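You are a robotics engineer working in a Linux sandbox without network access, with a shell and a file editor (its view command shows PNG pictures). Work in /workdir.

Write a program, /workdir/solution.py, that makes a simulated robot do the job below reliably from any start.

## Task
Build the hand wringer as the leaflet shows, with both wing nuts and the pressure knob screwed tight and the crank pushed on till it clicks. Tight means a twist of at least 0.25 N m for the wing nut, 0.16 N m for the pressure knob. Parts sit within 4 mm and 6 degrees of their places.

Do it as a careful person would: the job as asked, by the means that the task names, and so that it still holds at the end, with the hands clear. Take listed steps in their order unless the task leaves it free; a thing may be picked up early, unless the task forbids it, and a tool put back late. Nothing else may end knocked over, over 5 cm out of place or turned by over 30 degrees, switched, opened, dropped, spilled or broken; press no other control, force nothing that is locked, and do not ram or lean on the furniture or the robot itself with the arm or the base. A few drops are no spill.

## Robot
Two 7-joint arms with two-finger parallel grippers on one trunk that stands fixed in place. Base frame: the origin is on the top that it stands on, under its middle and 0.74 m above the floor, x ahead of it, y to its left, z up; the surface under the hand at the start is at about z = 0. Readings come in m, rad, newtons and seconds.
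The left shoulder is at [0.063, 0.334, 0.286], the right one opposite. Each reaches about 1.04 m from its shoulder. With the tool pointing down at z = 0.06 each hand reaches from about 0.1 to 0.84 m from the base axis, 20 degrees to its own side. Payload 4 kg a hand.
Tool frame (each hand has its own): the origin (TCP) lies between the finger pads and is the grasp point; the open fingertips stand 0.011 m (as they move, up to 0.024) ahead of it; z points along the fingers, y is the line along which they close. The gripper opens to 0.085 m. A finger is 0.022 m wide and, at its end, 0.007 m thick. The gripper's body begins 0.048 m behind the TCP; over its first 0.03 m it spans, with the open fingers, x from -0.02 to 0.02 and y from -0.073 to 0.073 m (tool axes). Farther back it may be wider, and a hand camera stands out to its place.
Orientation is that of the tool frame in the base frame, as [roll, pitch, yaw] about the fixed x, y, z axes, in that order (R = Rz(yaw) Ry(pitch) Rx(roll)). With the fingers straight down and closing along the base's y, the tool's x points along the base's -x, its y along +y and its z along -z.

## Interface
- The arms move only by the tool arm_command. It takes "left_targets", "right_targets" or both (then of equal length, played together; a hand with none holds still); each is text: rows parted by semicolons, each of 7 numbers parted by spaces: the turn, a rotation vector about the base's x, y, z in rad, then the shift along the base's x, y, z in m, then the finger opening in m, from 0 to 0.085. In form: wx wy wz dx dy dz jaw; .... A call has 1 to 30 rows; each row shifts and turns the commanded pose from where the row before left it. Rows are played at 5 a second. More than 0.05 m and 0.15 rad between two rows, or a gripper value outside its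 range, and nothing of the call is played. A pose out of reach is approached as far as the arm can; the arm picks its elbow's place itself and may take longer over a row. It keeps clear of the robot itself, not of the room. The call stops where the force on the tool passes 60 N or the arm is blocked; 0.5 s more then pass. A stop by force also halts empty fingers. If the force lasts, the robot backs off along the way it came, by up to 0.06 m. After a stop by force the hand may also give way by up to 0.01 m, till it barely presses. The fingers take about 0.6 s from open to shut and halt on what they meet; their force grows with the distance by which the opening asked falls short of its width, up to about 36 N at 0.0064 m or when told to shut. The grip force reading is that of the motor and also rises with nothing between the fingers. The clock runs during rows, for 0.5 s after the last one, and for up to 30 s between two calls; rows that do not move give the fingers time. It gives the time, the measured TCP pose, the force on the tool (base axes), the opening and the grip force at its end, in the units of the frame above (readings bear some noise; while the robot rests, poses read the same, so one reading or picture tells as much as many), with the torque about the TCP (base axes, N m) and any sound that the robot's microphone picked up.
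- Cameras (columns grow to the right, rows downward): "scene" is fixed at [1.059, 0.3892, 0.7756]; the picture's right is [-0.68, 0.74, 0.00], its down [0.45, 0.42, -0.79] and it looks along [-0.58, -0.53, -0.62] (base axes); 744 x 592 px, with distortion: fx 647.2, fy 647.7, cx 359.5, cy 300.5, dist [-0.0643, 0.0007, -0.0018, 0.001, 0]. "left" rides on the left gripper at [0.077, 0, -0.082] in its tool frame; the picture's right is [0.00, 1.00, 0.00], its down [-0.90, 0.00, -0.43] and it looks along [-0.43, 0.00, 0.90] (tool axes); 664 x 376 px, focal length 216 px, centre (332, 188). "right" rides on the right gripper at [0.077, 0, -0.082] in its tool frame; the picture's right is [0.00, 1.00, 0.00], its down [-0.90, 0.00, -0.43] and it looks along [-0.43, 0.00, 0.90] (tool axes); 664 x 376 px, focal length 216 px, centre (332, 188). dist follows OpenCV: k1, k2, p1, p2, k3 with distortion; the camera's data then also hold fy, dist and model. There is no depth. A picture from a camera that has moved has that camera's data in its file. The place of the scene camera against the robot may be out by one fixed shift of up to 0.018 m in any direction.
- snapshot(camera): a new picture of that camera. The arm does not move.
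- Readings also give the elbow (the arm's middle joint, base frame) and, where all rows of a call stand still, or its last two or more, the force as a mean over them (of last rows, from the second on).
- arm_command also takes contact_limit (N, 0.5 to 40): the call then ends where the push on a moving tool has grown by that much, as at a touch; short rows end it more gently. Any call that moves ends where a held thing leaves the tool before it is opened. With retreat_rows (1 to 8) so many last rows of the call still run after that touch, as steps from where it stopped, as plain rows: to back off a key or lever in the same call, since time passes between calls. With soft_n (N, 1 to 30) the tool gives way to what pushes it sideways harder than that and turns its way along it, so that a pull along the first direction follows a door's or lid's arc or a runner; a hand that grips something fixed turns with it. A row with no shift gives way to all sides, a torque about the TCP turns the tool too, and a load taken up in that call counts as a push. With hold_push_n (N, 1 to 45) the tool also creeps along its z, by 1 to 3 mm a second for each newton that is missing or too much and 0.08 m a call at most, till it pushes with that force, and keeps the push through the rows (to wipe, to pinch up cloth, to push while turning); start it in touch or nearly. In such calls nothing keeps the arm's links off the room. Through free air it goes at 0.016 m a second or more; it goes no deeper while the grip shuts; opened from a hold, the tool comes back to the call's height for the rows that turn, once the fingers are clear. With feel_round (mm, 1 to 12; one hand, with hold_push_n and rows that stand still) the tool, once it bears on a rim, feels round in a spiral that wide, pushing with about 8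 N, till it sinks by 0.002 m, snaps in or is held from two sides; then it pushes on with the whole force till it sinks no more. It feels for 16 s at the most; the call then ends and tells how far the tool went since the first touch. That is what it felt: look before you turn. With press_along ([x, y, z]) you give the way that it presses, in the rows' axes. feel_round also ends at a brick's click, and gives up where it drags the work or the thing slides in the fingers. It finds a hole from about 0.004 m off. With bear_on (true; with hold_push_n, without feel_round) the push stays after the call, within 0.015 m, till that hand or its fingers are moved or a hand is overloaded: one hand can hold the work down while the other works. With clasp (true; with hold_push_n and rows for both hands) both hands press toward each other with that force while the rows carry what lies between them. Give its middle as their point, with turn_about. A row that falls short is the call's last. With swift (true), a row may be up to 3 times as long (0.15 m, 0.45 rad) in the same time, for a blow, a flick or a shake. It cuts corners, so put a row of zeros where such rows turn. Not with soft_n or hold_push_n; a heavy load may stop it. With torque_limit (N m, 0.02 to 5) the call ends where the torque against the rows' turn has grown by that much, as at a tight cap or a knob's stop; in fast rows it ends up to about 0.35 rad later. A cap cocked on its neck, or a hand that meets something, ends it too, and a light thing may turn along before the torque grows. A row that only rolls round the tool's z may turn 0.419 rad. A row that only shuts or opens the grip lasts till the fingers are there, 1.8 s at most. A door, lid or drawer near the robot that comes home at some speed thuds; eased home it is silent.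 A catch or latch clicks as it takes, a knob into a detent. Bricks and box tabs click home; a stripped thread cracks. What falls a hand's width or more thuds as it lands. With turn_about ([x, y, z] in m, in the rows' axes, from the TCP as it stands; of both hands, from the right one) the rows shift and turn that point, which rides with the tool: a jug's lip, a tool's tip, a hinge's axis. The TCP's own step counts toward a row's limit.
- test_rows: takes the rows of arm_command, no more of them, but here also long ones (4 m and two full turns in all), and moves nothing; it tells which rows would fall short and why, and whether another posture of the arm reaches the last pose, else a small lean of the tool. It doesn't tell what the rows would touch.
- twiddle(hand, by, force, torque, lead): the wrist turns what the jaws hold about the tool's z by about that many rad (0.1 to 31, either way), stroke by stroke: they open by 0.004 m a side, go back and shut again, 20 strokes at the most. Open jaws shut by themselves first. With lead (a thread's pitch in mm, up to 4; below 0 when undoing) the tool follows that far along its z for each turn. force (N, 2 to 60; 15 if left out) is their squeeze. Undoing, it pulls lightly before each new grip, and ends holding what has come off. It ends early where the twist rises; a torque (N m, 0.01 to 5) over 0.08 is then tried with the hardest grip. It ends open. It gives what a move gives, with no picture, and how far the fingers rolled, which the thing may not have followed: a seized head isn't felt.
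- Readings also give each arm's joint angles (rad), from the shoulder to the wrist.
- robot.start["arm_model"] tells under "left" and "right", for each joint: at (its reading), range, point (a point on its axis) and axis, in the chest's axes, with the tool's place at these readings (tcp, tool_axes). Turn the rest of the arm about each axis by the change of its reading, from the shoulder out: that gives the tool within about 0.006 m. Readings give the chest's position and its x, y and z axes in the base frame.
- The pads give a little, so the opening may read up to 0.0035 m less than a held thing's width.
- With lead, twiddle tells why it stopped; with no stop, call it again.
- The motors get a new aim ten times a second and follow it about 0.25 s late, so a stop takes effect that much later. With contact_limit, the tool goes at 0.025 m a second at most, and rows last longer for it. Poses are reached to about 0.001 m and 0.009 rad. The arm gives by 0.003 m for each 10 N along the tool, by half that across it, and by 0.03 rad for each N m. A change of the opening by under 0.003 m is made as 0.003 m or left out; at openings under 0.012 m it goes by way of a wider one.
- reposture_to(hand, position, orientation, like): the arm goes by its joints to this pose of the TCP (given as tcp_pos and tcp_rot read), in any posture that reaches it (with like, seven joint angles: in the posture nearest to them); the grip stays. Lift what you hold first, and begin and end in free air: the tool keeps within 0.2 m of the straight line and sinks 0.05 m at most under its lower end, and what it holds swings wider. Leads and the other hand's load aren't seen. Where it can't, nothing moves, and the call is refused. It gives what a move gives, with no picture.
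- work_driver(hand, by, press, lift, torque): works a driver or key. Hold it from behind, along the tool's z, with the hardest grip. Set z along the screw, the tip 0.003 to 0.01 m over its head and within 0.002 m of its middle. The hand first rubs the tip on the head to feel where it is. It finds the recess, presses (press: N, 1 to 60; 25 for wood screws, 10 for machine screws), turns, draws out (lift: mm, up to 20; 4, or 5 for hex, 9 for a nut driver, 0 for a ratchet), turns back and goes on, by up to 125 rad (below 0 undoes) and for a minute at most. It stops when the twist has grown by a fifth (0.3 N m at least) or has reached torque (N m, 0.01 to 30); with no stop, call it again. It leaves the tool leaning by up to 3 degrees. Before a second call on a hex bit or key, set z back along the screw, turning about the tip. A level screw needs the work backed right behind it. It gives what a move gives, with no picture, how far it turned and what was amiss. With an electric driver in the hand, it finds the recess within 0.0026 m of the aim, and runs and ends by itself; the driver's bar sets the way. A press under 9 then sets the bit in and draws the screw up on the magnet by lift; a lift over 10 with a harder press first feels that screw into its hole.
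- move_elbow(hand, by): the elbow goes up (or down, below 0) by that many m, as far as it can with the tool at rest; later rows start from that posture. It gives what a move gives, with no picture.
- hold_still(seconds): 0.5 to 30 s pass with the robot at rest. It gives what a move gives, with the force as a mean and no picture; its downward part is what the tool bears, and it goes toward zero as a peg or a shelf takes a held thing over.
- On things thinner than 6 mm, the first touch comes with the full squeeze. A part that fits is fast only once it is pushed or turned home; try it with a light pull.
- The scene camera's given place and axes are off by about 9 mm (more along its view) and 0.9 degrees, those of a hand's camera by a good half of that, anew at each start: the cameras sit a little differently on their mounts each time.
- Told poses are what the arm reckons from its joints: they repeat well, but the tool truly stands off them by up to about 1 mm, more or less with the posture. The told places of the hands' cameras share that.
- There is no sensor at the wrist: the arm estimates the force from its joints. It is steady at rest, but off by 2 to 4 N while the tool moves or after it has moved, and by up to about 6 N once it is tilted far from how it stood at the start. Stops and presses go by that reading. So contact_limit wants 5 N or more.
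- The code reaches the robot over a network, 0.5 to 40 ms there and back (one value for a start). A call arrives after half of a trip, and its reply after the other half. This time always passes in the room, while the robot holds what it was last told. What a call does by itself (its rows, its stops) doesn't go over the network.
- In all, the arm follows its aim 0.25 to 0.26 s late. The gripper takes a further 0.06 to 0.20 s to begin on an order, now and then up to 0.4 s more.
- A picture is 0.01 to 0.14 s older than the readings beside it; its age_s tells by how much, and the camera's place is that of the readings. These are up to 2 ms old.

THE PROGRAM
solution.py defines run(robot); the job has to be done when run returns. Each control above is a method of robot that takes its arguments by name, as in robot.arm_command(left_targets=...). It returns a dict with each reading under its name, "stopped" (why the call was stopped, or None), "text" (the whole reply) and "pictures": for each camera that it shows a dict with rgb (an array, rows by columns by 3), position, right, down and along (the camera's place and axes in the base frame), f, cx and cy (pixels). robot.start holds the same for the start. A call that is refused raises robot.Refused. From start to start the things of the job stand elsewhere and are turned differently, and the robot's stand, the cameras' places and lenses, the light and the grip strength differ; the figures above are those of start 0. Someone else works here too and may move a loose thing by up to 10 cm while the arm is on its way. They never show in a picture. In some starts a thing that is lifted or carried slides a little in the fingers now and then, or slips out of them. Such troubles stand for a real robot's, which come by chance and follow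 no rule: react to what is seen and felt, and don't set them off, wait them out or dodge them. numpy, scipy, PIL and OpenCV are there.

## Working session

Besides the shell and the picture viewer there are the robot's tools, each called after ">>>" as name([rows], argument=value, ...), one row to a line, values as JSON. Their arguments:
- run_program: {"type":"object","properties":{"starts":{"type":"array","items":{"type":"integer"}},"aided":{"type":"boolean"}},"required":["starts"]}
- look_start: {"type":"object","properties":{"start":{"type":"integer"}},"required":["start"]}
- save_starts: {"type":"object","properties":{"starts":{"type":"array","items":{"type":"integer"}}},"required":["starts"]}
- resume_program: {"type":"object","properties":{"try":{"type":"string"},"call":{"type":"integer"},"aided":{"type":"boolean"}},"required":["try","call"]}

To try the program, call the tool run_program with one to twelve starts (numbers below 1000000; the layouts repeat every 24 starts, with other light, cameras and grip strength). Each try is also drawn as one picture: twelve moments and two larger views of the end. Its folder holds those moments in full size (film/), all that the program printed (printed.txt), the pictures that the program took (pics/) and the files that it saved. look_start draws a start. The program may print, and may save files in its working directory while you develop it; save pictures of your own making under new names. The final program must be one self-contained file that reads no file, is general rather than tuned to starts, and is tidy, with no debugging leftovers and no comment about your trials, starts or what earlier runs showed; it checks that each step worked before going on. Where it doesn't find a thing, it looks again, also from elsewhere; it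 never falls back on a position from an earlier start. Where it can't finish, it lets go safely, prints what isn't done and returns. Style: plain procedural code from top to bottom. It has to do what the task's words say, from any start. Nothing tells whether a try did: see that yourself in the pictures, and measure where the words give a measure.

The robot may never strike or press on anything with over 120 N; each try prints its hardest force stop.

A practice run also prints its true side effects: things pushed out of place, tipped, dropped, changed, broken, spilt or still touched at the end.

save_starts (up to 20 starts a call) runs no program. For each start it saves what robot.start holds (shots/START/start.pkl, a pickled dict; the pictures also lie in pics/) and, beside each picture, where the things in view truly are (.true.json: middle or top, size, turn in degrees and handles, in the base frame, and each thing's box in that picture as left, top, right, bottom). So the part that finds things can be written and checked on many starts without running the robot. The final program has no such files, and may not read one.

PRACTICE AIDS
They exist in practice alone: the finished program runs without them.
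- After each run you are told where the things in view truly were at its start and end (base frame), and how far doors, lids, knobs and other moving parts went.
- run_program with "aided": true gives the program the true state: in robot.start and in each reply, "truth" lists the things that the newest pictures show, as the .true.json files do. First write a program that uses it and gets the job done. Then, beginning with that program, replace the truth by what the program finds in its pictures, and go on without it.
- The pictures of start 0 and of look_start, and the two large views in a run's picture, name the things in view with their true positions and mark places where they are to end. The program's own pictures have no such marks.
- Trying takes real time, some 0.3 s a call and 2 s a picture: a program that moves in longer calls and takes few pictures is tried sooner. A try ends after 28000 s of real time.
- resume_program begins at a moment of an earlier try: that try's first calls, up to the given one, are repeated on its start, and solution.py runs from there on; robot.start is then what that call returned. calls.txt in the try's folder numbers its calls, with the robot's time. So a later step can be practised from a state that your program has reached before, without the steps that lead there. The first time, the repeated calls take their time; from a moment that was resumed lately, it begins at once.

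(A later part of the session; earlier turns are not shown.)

```bash
cd /workdir && cat src/f_hands.py
```

```text
# ---------------------------------------------------------------- measuring at the wringer

def near_things(thing, T, reach=0.2):
    return [other for other in loose_things([thing])
            if np.linalg.norm(middle_of(other) - T[:3, 3]) < reach + SHAPES[other["kind"]]["radius"]]


def loose_parts(thing, T, reach):
    """The parts that lie about within reach of a thing at T, the nearest first."""
    parts = [other for other in near_things(thing, T, reach)
             if other["kind"] in SEATS and not any(other.get(state) for state in ("fitted", "place", "waiting"))]
    return sorted(parts, key=lambda other: clearance(SHAPES[thing["kind"]], T, *models([other])[0], reach))


def watch(hand, thing, T):
    """Takes a picture of a part at T from the side, with the hand that doesn't hold it."""
    shape, holder = SHAPES[thing["kind"]], other_hand(hand)
    middle, points = apply(T, shape["middle"]), apply(T, shape["at"][::len(shape["at"]) // 40])
    blockers = models(near_things(thing, T, 0.05)) + [(hand_model(STATE[holder]["jaw"]), tool(holder))]
    first_ray = unit(middle - (tool(holder) @ CAMERA)[:3, 3])
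    options = []
    for heading, slant, far in itertools.product(range(0, 360, 30), (40, 55, 70), (0.17, 0.22, 0.3)):
        V = view_pose(middle, far + 0.3 * shape["radius"], heading, slant)
        eye = (V @ CAMERA)[:3, 3]
        ray = unit(middle - eye)
        q, strain = postures(hand, V)
        if len(q):
            shown = ~np.any([hidden(other, apply(inv(B), points), apply(inv(B), eye)) for other, B in blockers], 0)
            broadside = 1 - 0.8 * abs(ray @ T[:3, 1]) * (shape["radius"] > 0.06)
            options.append((shown.mean() ** 2 * (0.3 + np.linalg.norm(np.cross(ray, first_ray))) * broadside / far
                            / (1 + 0.1 * strain.min() + distance(V, STATE[hand]["aim"]) ** 0.3), V))
    return look_from(hand, [V for _, V in sorted(options, key=lambda option: -option[0])])


def register(picture, things, hiding):
    """Corrects the pose from which a picture was taken, so that it agrees with these things in it."""
    told, lens = picture["tool"], CAMERA @ STATE[picture["hand"]]["mount"]
    hiding = picture["hands"] + hiding

    def scene(x):
        return [(picture, SHAPES[thing["kind"]], thing["at"], told @ nudge(x) @ lens, hiding) for thing in things]

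    offsets, share, sigma = fit_edges(scene, [0.0015] * 3 + [0.003] * 3, (5, 3, 2, 1.5))
    log("  registered", picture["hand"], offsets[:3] / MM, offsets[3:] * 1000, "%.2f" % share, sigma[:3] / MM)  # DEV
    return {**picture, "tool": told @ nudge(offsets)}


def measure(thing, T, pictures, pivot, spread, strays):
    """Fits a part that is at T to within the spread, or has strayed by one of these offsets, both taken about the
    pivot; gives its pose and the share of its edges that were found."""
    shape = SHAPES[thing["kind"]]
    around = models(near_things(thing, T))
    views = [(picture, camera(picture), picture["hands"] + around) for picture in pictures]

    def moved(offsets):
        return pivot @ nudge(offsets) @ inv(pivot) @ T

    poses = [T] + [moved(offsets) for offsets in strays]
    starts = [0]
    for i in scan_edges(shape, poses, views).argsort()[::-1][:60]:
        if len(starts) < 5 and all(np.abs(apply(poses[i] - poses[k], shape["points"])).max() > 0.0025 for k in starts[1:]):
            starts.append(i)
    found = []
    for number, i in enumerate(starts):
        start = np.array(strays[i - 1]) if i else np.zeros(6)
        offsets, share, sigma = fit_edges(lambda x: [(p, shape, moved(start + x), C, hiding) for p, C, hiding in views],
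                                          np.array(spread) * (2 if number else 1), (3, 2, 2, 1.5))
        log("    fit", (offsets + start)[:3] / MM, np.degrees((offsets + start)[3:]), "%.2f" % share, sigma[:3] / MM)  # DEV
        found.append((share - (number > 0) * (0.05 if len(pictures) > 1 else 0.12), moved(start + offsets), share))
    return max(found, key=lambda one: one[0])[1:]


def sight(hand, thing, T, place):
    """Pictures of a part at about T by this hand and by the other, brought into line with what it is to go on."""
    pictures = watch(other_hand(hand), thing, T)
    pictures = [take_picture(hand)] + pictures
    hiding = models(near_things(thing, T)) + [(SHAPES[thing["kind"]], T)]
    return pictures[0]["tool"], [register(p, place["on"], hiding) if place["on"] else p for p in pictures]


def fit_held(hand, pictures):
    """Measures how the part sits in the fingers; the first picture is this hand's own."""
    held, true = STATE[hand]["held"], pictures[0]["tool"]
    thing = held["thing"]
    radius = SHAPES[thing["kind"]]["radius"]
    slides = [(x, 0, z, 0, tip, 0) for x in np.arange(-8, 8.1) * 0.0012 for z in np.arange(-4, 8.1) * 0.0012
              for tip in np.arange(-8, 8.1) * min(0.07, 0.002 / radius)]
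    T, share = measure(thing, true @ inv(held["at"]), pictures, true @ shift(z=fingertip(held["width"]) - 0.007),
                       (0.0006, 0.0002, 0.0006, 0.003, 0.004, 0.005 if radius > 0.06 else 0.015), slides)
    log("  held", thing["kind"], "slid", (inv(true @ inv(held["at"])) @ T)[:3, 3] / MM, "%.1f" % angle(true @ inv(held["at"]), T), "%.2f" % share)  # DEV
    keep_fit(pictures, thing, T)  # DEV
    held["at"], thing["at"] = inv(T) @ true, T


# ---------------------------------------------------------------- taking and setting down

def nearest_likeness(kind, T, wanted):
    return min((T @ likeness for likeness in likenesses(kind)), key=lambda other: angle(other, wanted))


def misfit(kind, A, B):
    """How far a part's edges at one pose are from those at another."""
    edges = SHAPES[kind]["at"]
    return cdist(apply(A, edges[::3]), apply(B, edges)).min(1).max()


def close_on(hand, thing, T, grip):
    """Shuts the fingers on a part at T; tells whether they hold it, and opens them again if they don't."""
    rough = grip["use"] == "rough"
    # A firm squeeze shoots a washer out from between the very tips.
    squeeze = 0.0025 if grip["use"] == "light" else 0.008 if thing["kind"] == "drip pan" else 0.018
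    width = set_jaw(hand, 0 if rough else grip["width"] - squeeze)
    log("  gripped", thing["kind"], "%.1f of %.1f" % (width / MM, grip["width"] / MM), reading(hand, "gripper_force"))  # DEV
    least = 0.006 if rough else max(grip["width"] - 0.0045, grip["width"] / 2)
    if grips_something(hand, least) and width < grip["width"] + 0.002 and "left the tool" not in str(STATE["reading"]["stopped"]):
        STATE[hand]["held"] = {**grip, "thing": thing, "at": inv(T) @ STATE[hand]["aim"], "taken": STATE[hand]["aim"],
                               "width": width if rough else grip["width"]}
    else:
        set_jaw(hand, grip["opening"])
    return bool(STATE[hand]["held"])


def still_there(thing, pictures):
    """Finds a part again in new pictures, in its seat if it was put in one, else on the top near where it was."""
    if thing.get("place"):
        T, share = measure(thing, thing["at"], pictures, pose(middle_of(thing)), [0.0015] * 3 + [0.02] * 3, [])
        log("  still", (T - thing["at"])[:3, 3] / MM, "%.2f" % share)  # DEV
        if share > 0.4:
            thing["at"] = T
            return True
    thing["lost"] = not (refind(thing, pictures, 0.12, 0.85) or thing.pop("confirmed", False))
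    return not thing["lost"]


def look_after(thing, pictures):
    """Notes where the loose things near a part have got to."""
    for board in near_things(thing, thing["at"], 0.1):
        if board["kind"] in ("rack", "roller rest"):
            follow(board, pictures)
    for other in loose_parts(thing, thing["at"], 0.2):
        before = dict(other)
        if refind(other, pictures, 0.12, 0.85) and misfit(other["kind"], other["at"], before["at"]) < 0.004:
            other.update(before)


def reach_down(hand, end, grip):
    """Brings the open fingers round a part; for a light grip they feel for what it lies on."""
    glide(hand, end @ shift(z=-0.035))
    if grip["use"] != "light":
        return glide(hand, shift(z=max(0, 0.0008 - lowest(hand_model(grip["width"]), end))) @ end, 0.01, contact_limit=14)
    glide(hand, end @ shift(z=0.007), 0.003, contact_limit=10)
    return tool(hand)[2, 3] < end[2, 3]


def pick_up(thing, stance):
    """Looks at a part once more and lifts it; tells whether the hand has it."""
    hand, grip, kind = stance["hand"], stance["grip"], thing["kind"]
    park(other_hand(hand))
    end = stance["at"] @ grip["at"]
    heading = heading_of(-end[:3, 0])
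    pictures = look_down(hand, middle_of(thing), 0.17 + 0.6 * SHAPES[kind]["radius"],
                         (heading + 90, heading - 90, heading, heading + 180))
    set_jaw(hand, grip["opening"])
    go(hand, end @ shift(z=-0.06), stance["joints"])
    pictures.append(take_picture(hand))
    if not still_there(thing, pictures):
        return False
    keep_fit(pictures, thing, thing["at"])  # DEV
    T = nearest_likeness(kind, thing["at"], stance["at"])
    if distance(T, stance["at"]) > 0.008 or angle(T, stance["at"]) > 12:
        return False
    if reach_down(hand, T @ grip["at"], grip) and close_on(hand, thing, T, grip):
        care = {"contact_limit": 25} if thing.pop("place", None) else {}
        if glide(hand, pose(stance["place"]["rise"] * stance["place"]["way"]) @ STATE[hand]["aim"], 0.015, **care) or not care:
            return True
        glide(hand, STATE[hand]["held"]["taken"], 0.015, contact_limit=14)
        STATE[hand]["held"], thing["lost"] = None, True
        set_jaw(hand, grip["opening"])
    shun(stance)
    glide(hand, STATE[hand]["aim"] @ shift(z=-0.06))
    look_after(thing, pictures)
    return False


def let_go(hand):
    """Opens the fingers and draws them back."""
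    arm = STATE[hand]
    held, arm["held"] = arm["held"], None
    if held:
        set_jaw(hand, held["opening"])
    glide(hand, arm["aim"] @ shift(z=-0.06), 0.015)


def can_glide(hand, way):
    """Whether the hand and its load can follow straight lines through these poses."""
    joints, legs = reading(hand, "joint angles"), list(zip(way, way[1:]))
    for T in (T for A, B in legs for T in line(A, B, 0.05)):
        before, joints = joints, posture(hand, T, joints, 100)
        if joints is None or np.abs(joints - before).max() > 0.6 or room_now(hand, joints) < 0:
            return False
    return way_clear(hand, (T for A, B in legs for T in line(A, B, 0.015)), 0.006, 0.02)


def draw_in(hand, goal):
    """Carries a part low over the top to beside the wringer, so that it isn't raised high near the top's edge."""
    start, frame, thing = STATE[hand]["aim"], all_of("frame")[0]["at"], STATE[hand]["held"]["thing"]
    here, low = middle_of(thing) * (1, 1, 0), lowest(SHAPES[thing["kind"]], thing["at"])
    ways = [[here]] + [[here, *apply(frame, [(front, side * y, 0), (x, side * y, 0)])] for side, y, x, front
                       in itertools.product((1, -1), (0.2, 0.24, 0.29), (0.02, 0.07), (0.11, 0.16, 0.21))]
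    ways.sort(key=lambda way: np.linalg.norm(np.diff(way, axis=0), axis=1).sum() + 6 * max(0, beyond_top(way[-1]) + 0.2)
              + 2 * np.linalg.norm((way[-1] - goal[:3, 3])[:2]))
    for way in itertools.takewhile(lambda way: len(way) > 1, ways):
        for height in (0.05, 0.065):
            poses = [pose(spot - here + max(0, height - low) * Z) @ start for spot in way[1:]]
            if can_glide(hand, [start, *poses]):
                log("DRAW", thing["kind"], (apply(inv(frame), way)[:, :2] / MM).round().tolist(), height)  # DEV
                return all(glide(hand, T, 0.03) for T in poses)
    log("DRAW", thing["kind"], (apply(inv(frame), here)[:2] / MM).round().tolist(), "stays", [len(way) for way in ways].index(1))  # DEV
    return False


def line_up(stance):
    """Brings the held part before its place and corrects its pose there; gives the tool's pose at the place."""
    hand, place = stance["hand"], stance["place"]
    thing, out = STATE[hand]["held"]["thing"], pose(place["rise"] * place["way"])
    end = stance["at"] @ STATE[hand]["held"]["at"]
    go(hand, out @ end, stance["joints"])
    for _ in range(4 * bool(place["on"])):
        told, pictures = sight(hand, thing, thing["at"], place)
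        fit_held(hand, pictures)
        before, end = end, stance["at"] @ inv(thing["at"]) @ told
        glide(hand, out @ end)
        log("  corrected", (end - before)[:3, 3] / MM, "%.2f" % angle(end, before))  # DEV
        if distance(end, before) < 0.003 and angle(end, before) < 2:
            break
    return end


def lower_in(stance, aim, slack):
    """Lowers the held part to within slack of its place, aiming so far short; gives the tool's pose at the place."""
    hand, way = stance["hand"], stance["place"]["way"]
    held = STATE[hand]["held"]
    across = np.array([np.cross(stance["at"][:3, 0], way), stance["at"][:3, 0]])
    for aside in ((0, 0), (0, 0), (1.4, 0), (-1.4, 0), (0, 1.4), (0, -1.4)):
        end = pose(aside @ across * MM) @ line_up(stance)
        # The fingertips reach the top bar sooner than a washer does.
        sooner = max(0, stance["at"][2, 3] - lowest(hand_model(held["width"]), end) - aim) * (held["thing"]["kind"] == "washer")
        stop = pose((aim + sooner) * way) @ end
        glide(hand, pose(stance["place"]["rise"] * way) @ end)
        glide(hand, stop, 0.01, contact_limit=12)
        if (tool(hand) - end)[:3, 3] @ way > slack + sooner and reading(hand, "wrist_force") @ way < 6:
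            glide(hand, stop, 0.005, contact_limit=14)
        left = (tool(hand) - end)[:3, 3] @ way  # DEV
        log("  left", "%.1f" % (left / MM), "slack", slack + sooner)  # DEV
        if (tool(hand) - end)[:3, 3] @ way < slack + sooner:
            return end
        glide(hand, pose(stance["place"]["rise"] * way) @ end, 0.012)
    raise RuntimeError(f"the {held['thing']['kind']} didn't go into its place")


def set_down(stance):
    """Puts the held part in its seat and lets it go."""
    thing = STATE[stance["hand"]]["held"]["thing"]
    lower_in(stance, stance["short"] or -0.002, stance["short"] + 0.003)
    let_go(stance["hand"])
    thing["at"] = stance["at"]


def lay_down(hand):
    """Lowers the held part until it touches the top, and lets it go."""
    arm = STATE[hand]
    thing = arm["held"]["thing"]
    height = min(lowest(shape, arm["aim"] @ offset) for shape, offset in hand_and_load(hand))
    glide(hand, shift(z=-height - 0.003) @ arm["aim"], 0.008, contact_limit=10)
    let_go(hand)
    thing["at"] = shift(z=-lowest(SHAPES[thing["kind"]], thing["at"])) @ thing["at"]


def hand_over(giving, taking):
    """Passes the held part to the other hand."""
    giver, taker, grip = giving["hand"], taking["hand"], taking["grip"]
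    thing = STATE[giver]["held"]["thing"]
    go(giver, giving["at"] @ STATE[giver]["held"]["at"], giving["joints"])
    set_jaw(taker, grip["opening"])
    go(taker, taking["at"] @ grip["at"] @ shift(z=-0.075), taking["joints"])
    pictures = [take_picture(giver), take_picture(taker)]
< truncated lines 289-306 >
...ing(hand, "ft_torque") @ tool(hand)[:3, 2]


def wind(hand, zero, tight):
    """Turns what the fingers hold until the wrist stands at a quarter turn; tells whether the twist reached tight."""
    for _ in range(12):
        rest = np.pi / 2 - wrist_turn(hand)
        if rest < 0.15:
            break
        if STATE["reading"]["stopped"] or twist(hand) - zero > 0.6 * tight:
            roll(hand, 0.08, step=0.05)
        else:
            roll(hand, rest, 0.0005 * rest, 0.125, torque_limit=0.42)
        log("NOTE wind", "q7 %.2f twist %.2f w %.1f z %.1f" % (wrist_turn(hand), twist(hand) - zero, reading(hand, "grip_width") / MM, tool(hand)[2, 3] / MM), reading(hand, "wrist_force"))  # DEV
        if twist(hand) - zero > tight:
            return True
    return False


def grip_anew(hand, T, width):
    """Shuts the fingers at the place of T and along its z; tells whether they hold something this wide."""
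    arm = STATE[hand]
    if not arm["jaw"]:
        set_jaw(hand, 0.048)
    for _ in range(3):
        arm["aim"] = tool(hand)
        goal = pose(T[:3, 3], (turn_onto(arm["aim"][:3, 2], T[:3, 2]) @ arm["aim"])[:3, :3])
        if glide(hand, goal, 0.004) and distance(tool(hand), goal) < 0.002:
            break
    return -0.0045 < set_jaw(hand, 0) - width < 0.005


def screw_in(stance):
    """Sets the held nut or knob on its thread and turns it, half a turn at a time, until it is tight."""
    hand, grip = stance["hand"], stance["grip"]
    arm = STATE[hand]
    thing = arm["held"]["thing"]
    lead_in, tight = THREADS[thing["kind"]]
    joints = np.r_[stance["joints"][:6], -1.9 * arm["signs"][6]]
    spun = turn(Z, np.degrees((stance["joints"] - joints)[6] * arm["signs"][6]))
    end = lower_in({**stance, "at": stance["at"] @ spun, "joints": joints}, 0.0, lead_in)
    home, arm["held"] = end @ inv(arm["held"]["at"]) @ grip["at"], None
    height, zeros = (tool(hand) - end)[2, 3], [0.0]
    park(other_hand(hand))
    for _ in range(30):
        thing["fast"] = wind(hand, np.mean(zeros), tight)
        if thing["fast"]:
            break
        set_jaw(hand, 0.048)
        roll(hand, -np.pi)
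        zeros.append(twist(hand))
        height = max(height - 0.0006, 0.002)
        if not any(grip_anew(hand, shift(z=height - lower) @ home, grip["width"]) for lower in (0, 0.002)):
            break
    thing["at"] = pose(stance["at"][:3, 3], (tool(hand) @ turn(Z, -28) @ inv(grip["at"]))[:3, :3])
    set_jaw(hand, 0.048)
    let_go(hand)


def push_on(stance):
    """Pushes the held crank onto its shaft until it clicks."""
    hand, way = stance["hand"], stance["place"]["way"]
    arm = STATE[hand]
    thing = arm["held"]["thing"]
    STATE["clicked"] = False
    end = lower_in(stance, -0.002, 0.008)
    for _ in range(25):
        if STATE["clicked"] or np.linalg.norm(reading(hand, "wrist_force")) > 54:
            break
        glide(hand, pose(-0.0012 * way) @ arm["aim"])
        log("NOTE push", (tool(hand) - end)[:3, 3] / MM, reading(hand, "wrist_force"))  # DEV
    for _ in range(5):
        push = reading(hand, "wrist_force") @ way
        if push > 6:
            glide(hand, pose(0.00012 * push * way) @ arm["aim"])
    arm["aim"] = tool(hand)
    if not STATE["clicked"]:
        glide(hand, pose(stance["place"]["rise"] * way) @ end, 0.005)
        raise RuntimeError("the crank didn't click")
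    let_go(hand)
    thing.update(at=stance["at"], fast=True)


def crank_way(hand, crank, raised_by, play):
    """The poses through which fingers that have this much play round the crank's handle turn it back by so many degrees."""
    axes, sign = pose(axes=all_of("frame")[0]["at"][:3, :3]), np.sign(raised_by)

    for share, lean, yaw in itertools.product((0.5, 0.35), (15, 0, 30, 45, -15), (-90, 90)):
        grasp = turn(X, -lean) @ turn(Z, yaw) @ DOWN @ shift(z=-0.015)
        way = [pose(apply(crank["at"] @ turn(Y, -done), (0, 0.052, -0.055))) @ axes @ turn(Y, share * (raised_by - done))
               @ shift(x=lead * sign) @ grasp
               for done, lead in zip(raised_by * np.array([0, 1, 2, 3, 4, 5, 6, 6]) / 6, [0] + [play] * 6 + [0])]
        way = [way[0] @ shift(z=-0.06), *way, way[-1] @ shift(z=-0.06)]
        joints = [posture(hand, T) for T in way]
        if all(q is not None and link_room(hand, q) > 0 and np.abs(q - joints[0]).max() < 1.5
               and is_clear(hand_model(0.033), T, 0.004, loose_things([crank])) for q, T in zip(joints, way)):
            yield way


def hang_down(crank):
    """Turns the fitted crank by its handle until it is seen to hang straight down."""
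    frame, hand = all_of("frame")[0], min(HANDS, key=lambda hand: distance(tool(hand), crank["at"]))
    for attempt in range(6):
        pictures = sight(hand, crank, crank["at"], place_at(crank["at"], on=[frame]))[1]
        T, share = measure(crank, crank["at"], pictures, crank["at"], [0.001] * 3 + [0.01, 0.04, 0.01],
                           [(0, 0, 0, 0, swung, 0) for swung in np.arange(-2, 2, 0.03)])
        keep_fit(pictures, crank, T); log("NOTE share", share)  # DEV
        if share > 0.35:
            crank["at"] = T
        raised_by = np.degrees(rotvec(inv(frame["at"]) @ crank["at"])[1])
        log("NOTE crank raised by %.1f" % raised_by)  # DEV
        if abs(raised_by) < 3 + 0.5 * attempt:
            return
        for hand, way in ((hand, way) for hand in HANDS for way in crank_way(hand, crank, raised_by, 0.007 + 0.001 * attempt)):
            park(other_hand(hand))
            set_jaw(hand, 0.033)
            if travel(hand, way[0], posture(hand, way[0])):
                break
        else:
            break
        if all(glide(hand, T, 0.01, contact_limit=25) for T in way[1:-1]):
            crank["at"] = crank["at"] @ turn(Y, -raised_by)
        glide(hand, STATE[hand]["aim"] @ shift(z=-0.06), 0.015)
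    raise RuntimeError("the crank is on, but doesn't hang straight down")


def seated(hand, thing, place):
    """Looks whether a part that was let go sits at its place."""
    wanted = thing["at"]
    pictures = sight(hand, thing, wanted, place)[1]
    strays = [(*up * place["way"], *lean * axis) for up in np.arange(0, place["rise"], 0.0012)
              for axis in wanted[:3, :2].T for lean in np.arange(-4, 5) * 0.002 / SHAPES[thing["kind"]]["radius"]]
    T, share = measure(thing, wanted, pictures, pose(middle_of(thing)), [0.001] * 3 + [0.012] * 3, strays)
    keep_fit(pictures, thing, T)  # DEV
    log("  seated", thing["kind"], (inv(wanted) @ T)[:3, 3] / MM, "%.1f" % angle(T, wanted), "%.2f" % share)  # DEV
    if share < 0.3:
        return thing.get("fast") or not search(thing, 1)
    rise = max(place["rise"] - (T - wanted)[:3, 3] @ place["way"], 0.02)
    thing.update(at=T, place=place_at(T, rise, place["way"]))
    return share < 0.5 or (distance(T, wanted) < 0.004 and angle(T, wanted) < 7)


def look_round(hand, middle, far):
    """Takes pictures of a place from four sides."""
    front = heading_of(all_of("frame")[0]["at"][:3, 0])
    return [picture for heading in front + np.arange(0, 360, 90) for picture in look_from(
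        hand, [view_pose(middle, far + more, heading + aside, slant)
               for slant in (45, 30) for more in (0, 0.07) for aside in (0, 25, -25)])]


def search(thing, rounds=3):
    """Seeks a part, ever farther from where it was; tells whether it was found."""
    kind, last, middle, pictures = thing["kind"], thing["at"], middle_of(thing) * (1, 1, 0), []
    first, second = sorted(HANDS, key=lambda hand: np.linalg.norm(STATE[hand]["shoulder"] - middle) + 0.2 * (hand == "left"))
    for hand, aside, far, reach in ((first, 0.07, 0.27, 0.17), (first, 0.17, 0.36, 0.35), (second, 0.2, 0.4, 0.6))[:rounds]:
        park(other_hand(hand))
        set_jaw(hand, 0.085)
        for heading in range(0, 360, 180 if aside < 0.1 else 90):
            pictures += look_down(hand, middle + apply(turn(Z, heading), aside * X), far, (heading, heading + 90, heading - 90))
        if not refind(thing, pictures, reach, 0.95):
            pictures += look_round(hand, middle + 0.04 * Z, far) if aside != 0.17 else []
            if not locate(thing, pictures, reach):
                continue
            closer = look_round(hand, middle_of(thing), 0.16 + 0.5 * SHAPES[kind]["radius"])
            closer += best_views(pictures, kind, thing["at"], loose_things([thing]), 2)
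            if not locate(thing, closer, 0.04):
                thing.update(at=pose(middle + 0.1 * Z), lost=True)
                continue
            keep_fit(closer, thing, thing["at"])  # DEV
            pictures += closer[:-2]
        thing["confirmed"] = misfit(kind, thing["at"], last) < 0.008
        look_after(thing, pictures)
        return True
    return False


def needs_rack(thing):
    """Whether a part has to be put on the rack before it can be gripped as its seat demands."""
    if thing["kind"] != "washer":
        return thing["kind"] == "pressure knob" and thing["at"][2, 2] < 0.9
    on_ridge = any(distance(thing["at"], T) < 0.008 for T in ridges())
    return not on_ridge and not stances("washer", {**place_of(thing), "use": ""}, loose_things([thing]))


def ridges():
    return [all_of("rack")[0]["at"] @ shift(0, y, 0.0157) for y in (-0.008, -0.0623)]


def rack_place(thing):
    """Looks where the rack is now; gives the socket in which the knob stands upright, or a free ridge for a washer."""
    rack = all_of("rack")[0]
    hand = min(HANDS, key=lambda hand: np.linalg.norm(STATE[hand]["shoulder"] - middle_of(rack)) + 0.2 * (hand == "left"))
    park(other_hand(hand))
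    headings = heading_of(rack["at"][:3, 0]) + np.array([0, 180, 30, -150])
    follow(rack, look_down(hand, middle_of(rack), 0.2, headings) + look_down(hand, middle_of(rack), 0.24, headings + 90))
    if thing["kind"] == "washer":
        other = next(washer for washer in all_of("washer") if washer is not thing)
        return place_at(max(ridges(), key=lambda T: min(distance(T, other["at"]), 0.04)), 0.03, on=[rack])
    return place_at(rack["at"] @ shift(0, 0.0581, 0.0105), 0.032, short=0.002, on=[rack])


def lies_at(thing, place):
    """Whether a part that only has to be laid in its place lies there."""
    aside = abs(apply(inv(place["at"]), thing["at"][:3, 3])[1]) * (thing["kind"] == "upper roller")
    return (place["use"] == "" and thing["kind"] != "crank" and aside < 0.0017
            and misfit(thing["kind"], thing["at"], place["at"]) < 0.004)


def put_aside(hand):
    """Lays what the hand holds on a free piece of the top, the way it lay before, or else under the upright hand."""
    held = STATE[hand]["held"]
    if held:
        thing = held["thing"]
        lying = (held["taken"] if held["taken"][2, 2] < -0.45 else DOWN) @ inv(held["at"])
        for T in free_places(thing, [lying]):
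            end = shift(z=max(0, -lowest(hand_model(held["width"]), T @ held["at"]))) @ T @ held["at"]
            if posture(hand, end) is not None and way_clear(hand, [end], 0.005, -0.001) and travel(hand, shift(z=0.06) @ end, give=0.015):
                lay_down(hand)
                thing["lost"] = True
                return
        raise RuntimeError(f"no place was found to lay the {thing['kind']} down")


def drag(thing, hand, start, joints, offset):
    """Presses the shut fingers on a part and draws it along by the offset."""
    arm = STATE[hand]
    park(other_hand(hand))
    set_jaw(hand, 0)
    go(hand, start @ shift(z=-0.06), joints)
    if glide(hand, start @ shift(z=-0.005), 0.01, contact_limit=14):
        glide(hand, shift(z=-0.008) @ start, 0.003, contact_limit=8)
        glide(hand, shift(z=-0.0015) @ arm["aim"])
        glide(hand, pose(offset) @ arm["aim"], 0.005, contact_limit=25)
        glide(hand, shift(z=0.03) @ arm["aim"], 0.015)
    glide(hand, arm["aim"] @ shift(z=-0.04))
    STATE["mishaps"].append((hand, start))
    thing.update(at=pose(offset / 2) @ thing["at"], lost=True)


def make_room(thing, goal):
    """Moves away a loose part that keeps the fingers from a part or from its goal, or draws the part out of its corner."""
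    kind = thing["kind"]
    for place in [goal] * bool(goal) + [place_of(thing)]:
        near = loose_parts(thing, place["at"], 0.3)
        count = next((count for count in range(len(near) + 1)
                      if stances(kind, place, loose_things([thing, *near[:count]]))), 0)
        if count:
            thing["waiting"] = True
            bring(near[count - 1], None)
            thing["waiting"] = False
            return
    way = plan_drag(thing)
    log("DRAG", kind, way and (way[0], way[1][:3, 2], way[3]))  # DEV
    if way:
        drag(thing, *way)
    elif thing.get("baffling"):
        raise RuntimeError(f"no grip was found that moves the {kind}")
    else:
        thing.update(baffling=True, lost=True)


def carry(thing, stages, goal):
    """Makes one move of a part; tells whether that has brought it to its goal."""
    log("PLAN", thing["kind"], [(s["hand"], round(float(s["cost"]), 1), float(s["short"])) for s in stages], stages[0]["grip"]["use"], stages[0]["grip"]["at"][:3, 2], stages[0]["grip"]["at"][:3, 3] / MM, "" if stages[-1]["place"] is goal else stages[-1]["at"][:3, 3])  # DEV
    if not pick_up(thing, stages[0]):
        return False
    if len(stages) == 4:
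        hand_over(*stages[1:3])
    last = stages[-1]
    if last["place"] is not goal:
        line_up(last)
        lay_down(last["hand"])
        return goal is None
    if goal["use"] is not None and SHAPES[thing["kind"]]["radius"] < 0.06 and middle_of(thing)[2] < 0.1:
        draw_in(last["hand"], goal["at"])
    (screw_in if goal["use"] == "screw" else push_on if thing["kind"] == "crank" else set_down)(last)
    return seated(last["hand"], thing, goal) or thing.get("fast")


def bring(thing, goal):
    """Moves a part to its goal, or out of the way if it has none, trying again where something goes amiss."""
    thing["bound for"] = [goal["at"]] if goal else []
    for _ in range(14):
        if thing.get("lost") and not search(thing):
            raise RuntimeError(f"the {thing['kind']} wasn't found again")
        if goal and lies_at(thing, goal):
            return
        if STATE["reading"]["clock"] - STATE["began"] > 1200: raise RuntimeError("too slow")  # DEV
        target = rack_place(thing) if goal and needs_rack(thing) else goal
        stages = plan_move(thing, target)
        if STATE.pop("force drag", 0): stages = None  # DEV
        if not stages:
            make_room(thing, target)
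            continue
        try:
            if carry(thing, stages, target) and target is goal:
                return
        except RuntimeError as trouble:
            print(f"Trying again: {trouble}.")
            log("TROUBLE", trouble)  # DEV
            for stance in stages:
                shun(stance)
            for hand in HANDS:
                put_aside(hand)
    raise RuntimeError(f"the {thing['kind']} couldn't be brought to its place")
```

```bash
cd /workdir && ./build.sh && cat src/y_run.py src/z_dev.py && tail -3 solution.py
```

```text
2553 solution.py


def fit(kind, side):
    """Does one step of the leaflet."""
    thing = next(thing for thing in all_of(kind) if not thing.get("fitted"))
    bring(thing, goal_of(kind, side))
    thing["fitted"] = True
    if not thing.get("fast", True):
        raise RuntimeError(f"the {kind} didn't become tight")
    if kind == "crank":
        hang_down(thing)


def run(robot):
    STATE.clear()
    STATE.update(robot=robot, reading=robot.start, things=[{"kind": "mast", "at": np.eye(4)}], mishaps=[], floor=0.265)
    for hand in HANDS:
        if RESUME: break  # DEV
        set_up_arm(hand)
    undone = list(STEPS)
    try:
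        if not resume(robot): map_the_top()  # DEV
        # FINAL map_the_top()
        for step in STEPS:
            if dev_step(step, undone): continue  # DEV
            fit(*step)
            undone.remove(step)
    except (RuntimeError, robot.Refused) as trouble:
        print(f"Stopped: {trouble}. Not done: {', '.join(kind for kind, _ in undone)}.")
    for hand in HANDS:
        try:
            put_aside(hand)
            park(hand)
        except (RuntimeError, robot.Refused) as trouble:
            print(f"The {hand} hand isn't clear: {trouble}.")
    if not undone:
        print("The wringer is built.")
    checkpoint(16)  # DEV


import pickle, time, os  # DEV
np.set_printoptions(precision=3, suppress=True, linewidth=220)  # DEV
LOG = []  # DEV
RESUME = None  # DEV
def log(*a):  # DEV
    if not LOG: LOG.append(open("log.txt", "w"))  # DEV
    LOG[0].write(" ".join(str(x) for x in a) + "\n"); LOG[0].flush()  # DEV
def keep_picture(hand, shot, picture):  # DEV
    n = STATE["count"] = STATE.get("count", -1) + 1  # DEV
    picture["number"] = n  # DEV
    state = {"things": [dict(t) for t in STATE["things"]], "mount": STATE[hand]["mount"], "arms": {h: STATE[h] for h in HANDS}}  # DEV
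    reading = {k: v for k, v in STATE["reading"].items() if k not in ("pictures", "text", "truth", "arm_model")}  # DEV
    shot = dict(shot); shot["rgb"] = cv2.imencode(".png", shot["rgb"])[1]  # DEV
    pickle.dump({"hand": hand, "shot": shot, "reading": reading, "state": state, "truth": STATE.get("truth")}, open("P%03d.pkl" % n, "wb"))  # DEV
    log("picture", n, hand, "cam-aim", (picture["tool"][:3, 3] - STATE[hand]["aim"][:3, 3]) / MM, "cam-tcp", (picture["tool"][:3, 3] - tool(hand)[:3, 3]) / MM)  # DEV
def keep_fit(pictures, thing, T):  # DEV
    shape, ims = SHAPES[thing["kind"]], []  # DEV
    for p in pictures:  # DEV
        C = camera(p); im = (255 * (p["rgb"][:, :, ::-1] / 255.) ** 0.75).astype(np.uint8)  # DEV
        U = pixels(p, apply(inv(C) @ T, shape["points"])); lo = np.maximum(U.min(0) - 25, 0).astype(int); hi = np.minimum(U.max(0) + 25, (664, 376)).astype(int)  # DEV
        if np.any(hi - lo < 5): continue  # DEV
        s = int(np.clip(450 / (hi - lo).max(), 1, 5)); im = cv2.resize(im[lo[1]:hi[1], lo[0]:hi[0]], None, fx=s, fy=s, interpolation=cv2.INTER_CUBIC)  # DEV
        for a in pixels(p, apply(inv(C) @ T, shape["at"][visible_edges(p, shape, T, C, p["hands"] + models(near_things(thing, T)))])):  # DEV
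            cv2.circle(im, tuple((((a - lo + .5) * s - .5) * 16).astype(int)), 10, (255, 0, 255), -1, cv2.LINE_AA, 4)  # DEV
        ims.append(im)  # DEV
    if ims: cv2.imwrite("F%03d.png" % STATE["count"], np.hstack([np.pad(i, ((0, max(len(j) for j in ims) - len(i)), (0, 4), (0, 0))) for i in ims]))  # DEV
    for t in STATE.get("truth") or []:  # DEV
        if t["name"].endswith(thing["kind"]) and np.linalg.norm(t["centre"] - apply(T, shape["middle"])) < 0.03:  # DEV
            log("  TRUTH", STATE["count"], "est-true", (apply(T, shape["middle"]) - t["centre"]) / MM, "yaw %.1f" % heading_of(T[:3, 0]), t.get("yaw"), "tilt", t.get("tilt"), "true in frame", apply(inv(all_of("frame")[0]["at"]), t["centre"]) / MM)  # DEV
def checkpoint(step):  # DEV
    STATE["step"] = step; log("CHECKPOINT", step, "calls", STATE.get("calls"), "clock", STATE["reading"]["clock"], "cpu %.0f" % time.process_time())  # DEV
    pickle.dump({k: v for k, v in STATE.items() if k not in ("robot", "reading")}, open("S%02d.pkl" % step, "wb"))  # DEV
def resume(robot):  # DEV
    if RESUME: STATE.update(pickle.loads(RESUME[min(RESUME, key=lambda clock: abs(clock - robot.start["clock"]))]))  # DEV
    return bool(RESUME)  # DEV
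def dev_step(step, undone):  # DEV
    number = STEPS.index(step)  # DEV
    if STATE.get("last", 99) >= number >= max(STATE.get("step", 0), FIRST):  # DEV
        checkpoint(number); dev_plan_drop(number); STATE["began"] = STATE["reading"]["clock"]  # DEV
        try: fit(*step)  # DEV
        except RuntimeError as trouble:  # DEV
            log("FATAL", trouble)  # DEV
            if number in (1, 2, 3, 4, 8) or number < 9 and not DROPS: raise  # DEV
            print("FATAL", trouble); [put_aside(h) for h in HANDS]; return True  # DEV
    undone.remove(step)  # DEV
    return True  # DEV
FIRST = 0  # DEV
DROPS = False  # DEV
def dev_plan_drop(number):  # DEV
    if not DROPS: return  # DEV
    seed = STATE.setdefault("seed", int(STATE["robot"].start["pictures"]["scene"]["rgb"].sum()) if "scene" in STATE["robot"].start["pictures"] else 0)  # DEV
    rng = np.random.default_rng([seed, number])  # DEV
    STATE["drop"] = [rng.uniform(0.0, 4), None, rng] if rng.random() < (0.75 if number in (9, 10) else 0.42) else None  # DEV
def dev_drop(hand):  # DEV
    d = STATE.get("drop")  # DEV
    if not d: return  # DEV
    d[1] = d[1] or STATE["reading"]["clock"]  # DEV
    if STATE["reading"]["clock"] - d[1] > d[0]:  # DEV
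        STATE["drop"] = None; held = STATE[hand]["held"]; rng = d[2]; tilt = 0  # DEV
        if rng.random() < 0.6:  # DEV
            for _ in range(12):  # DEV
                A = STATE[hand]["aim"]; t = rng.uniform(15, 55); G = about(A[:3, 3], turn(apply(turn(Z, rng.uniform(0, 360)), X), t)) @ A  # DEV
                q = posture(hand, G, reading(hand, "joint angles"), 100)  # DEV
                if q is not None and np.abs(q - reading(hand, "joint angles")).max() < 1.3 and room_now(hand, q) > 0 and way_clear(hand, line(A, G), 0.008, 0.008):  # DEV
                    glide(hand, G); tilt = t; break  # DEV
        log("DROP", held["thing"]["kind"], "%.1f" % (STATE["reading"]["clock"] - d[1]), "tilt %.0f" % tilt, middle_of(held["thing"]), "in frame", apply(inv(all_of("frame")[0]["at"]), middle_of(held["thing"])))  # DEV
        for w in (min(0.085, held["width"] + 0.006), STATE[hand]["jaw"]): order("arm_command", **{hand + "_targets": "; ".join(["0 0 0 0 0 0 %.4f" % w] * 4)})  # DEV
                    glide(hand, G); tilt = t; break  # DEV
        log("DROP", held["thing"]["kind"], "%.1f" % (STATE["reading"]["clock"] - d[1]), "tilt %.0f" % tilt, middle_of(held["thing"]), "in frame", apply(inv(all_of("frame")[0]["at"]), middle_of(held["thing"])))  # DEV
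        for w in (min(0.085, held["width"] + 0.006), STATE[hand]["jaw"]): order("arm_command", **{hand + "_targets": "; ".join(["0 0 0 0 0 0 %.4f" % w] * 4)})  # DEV
```

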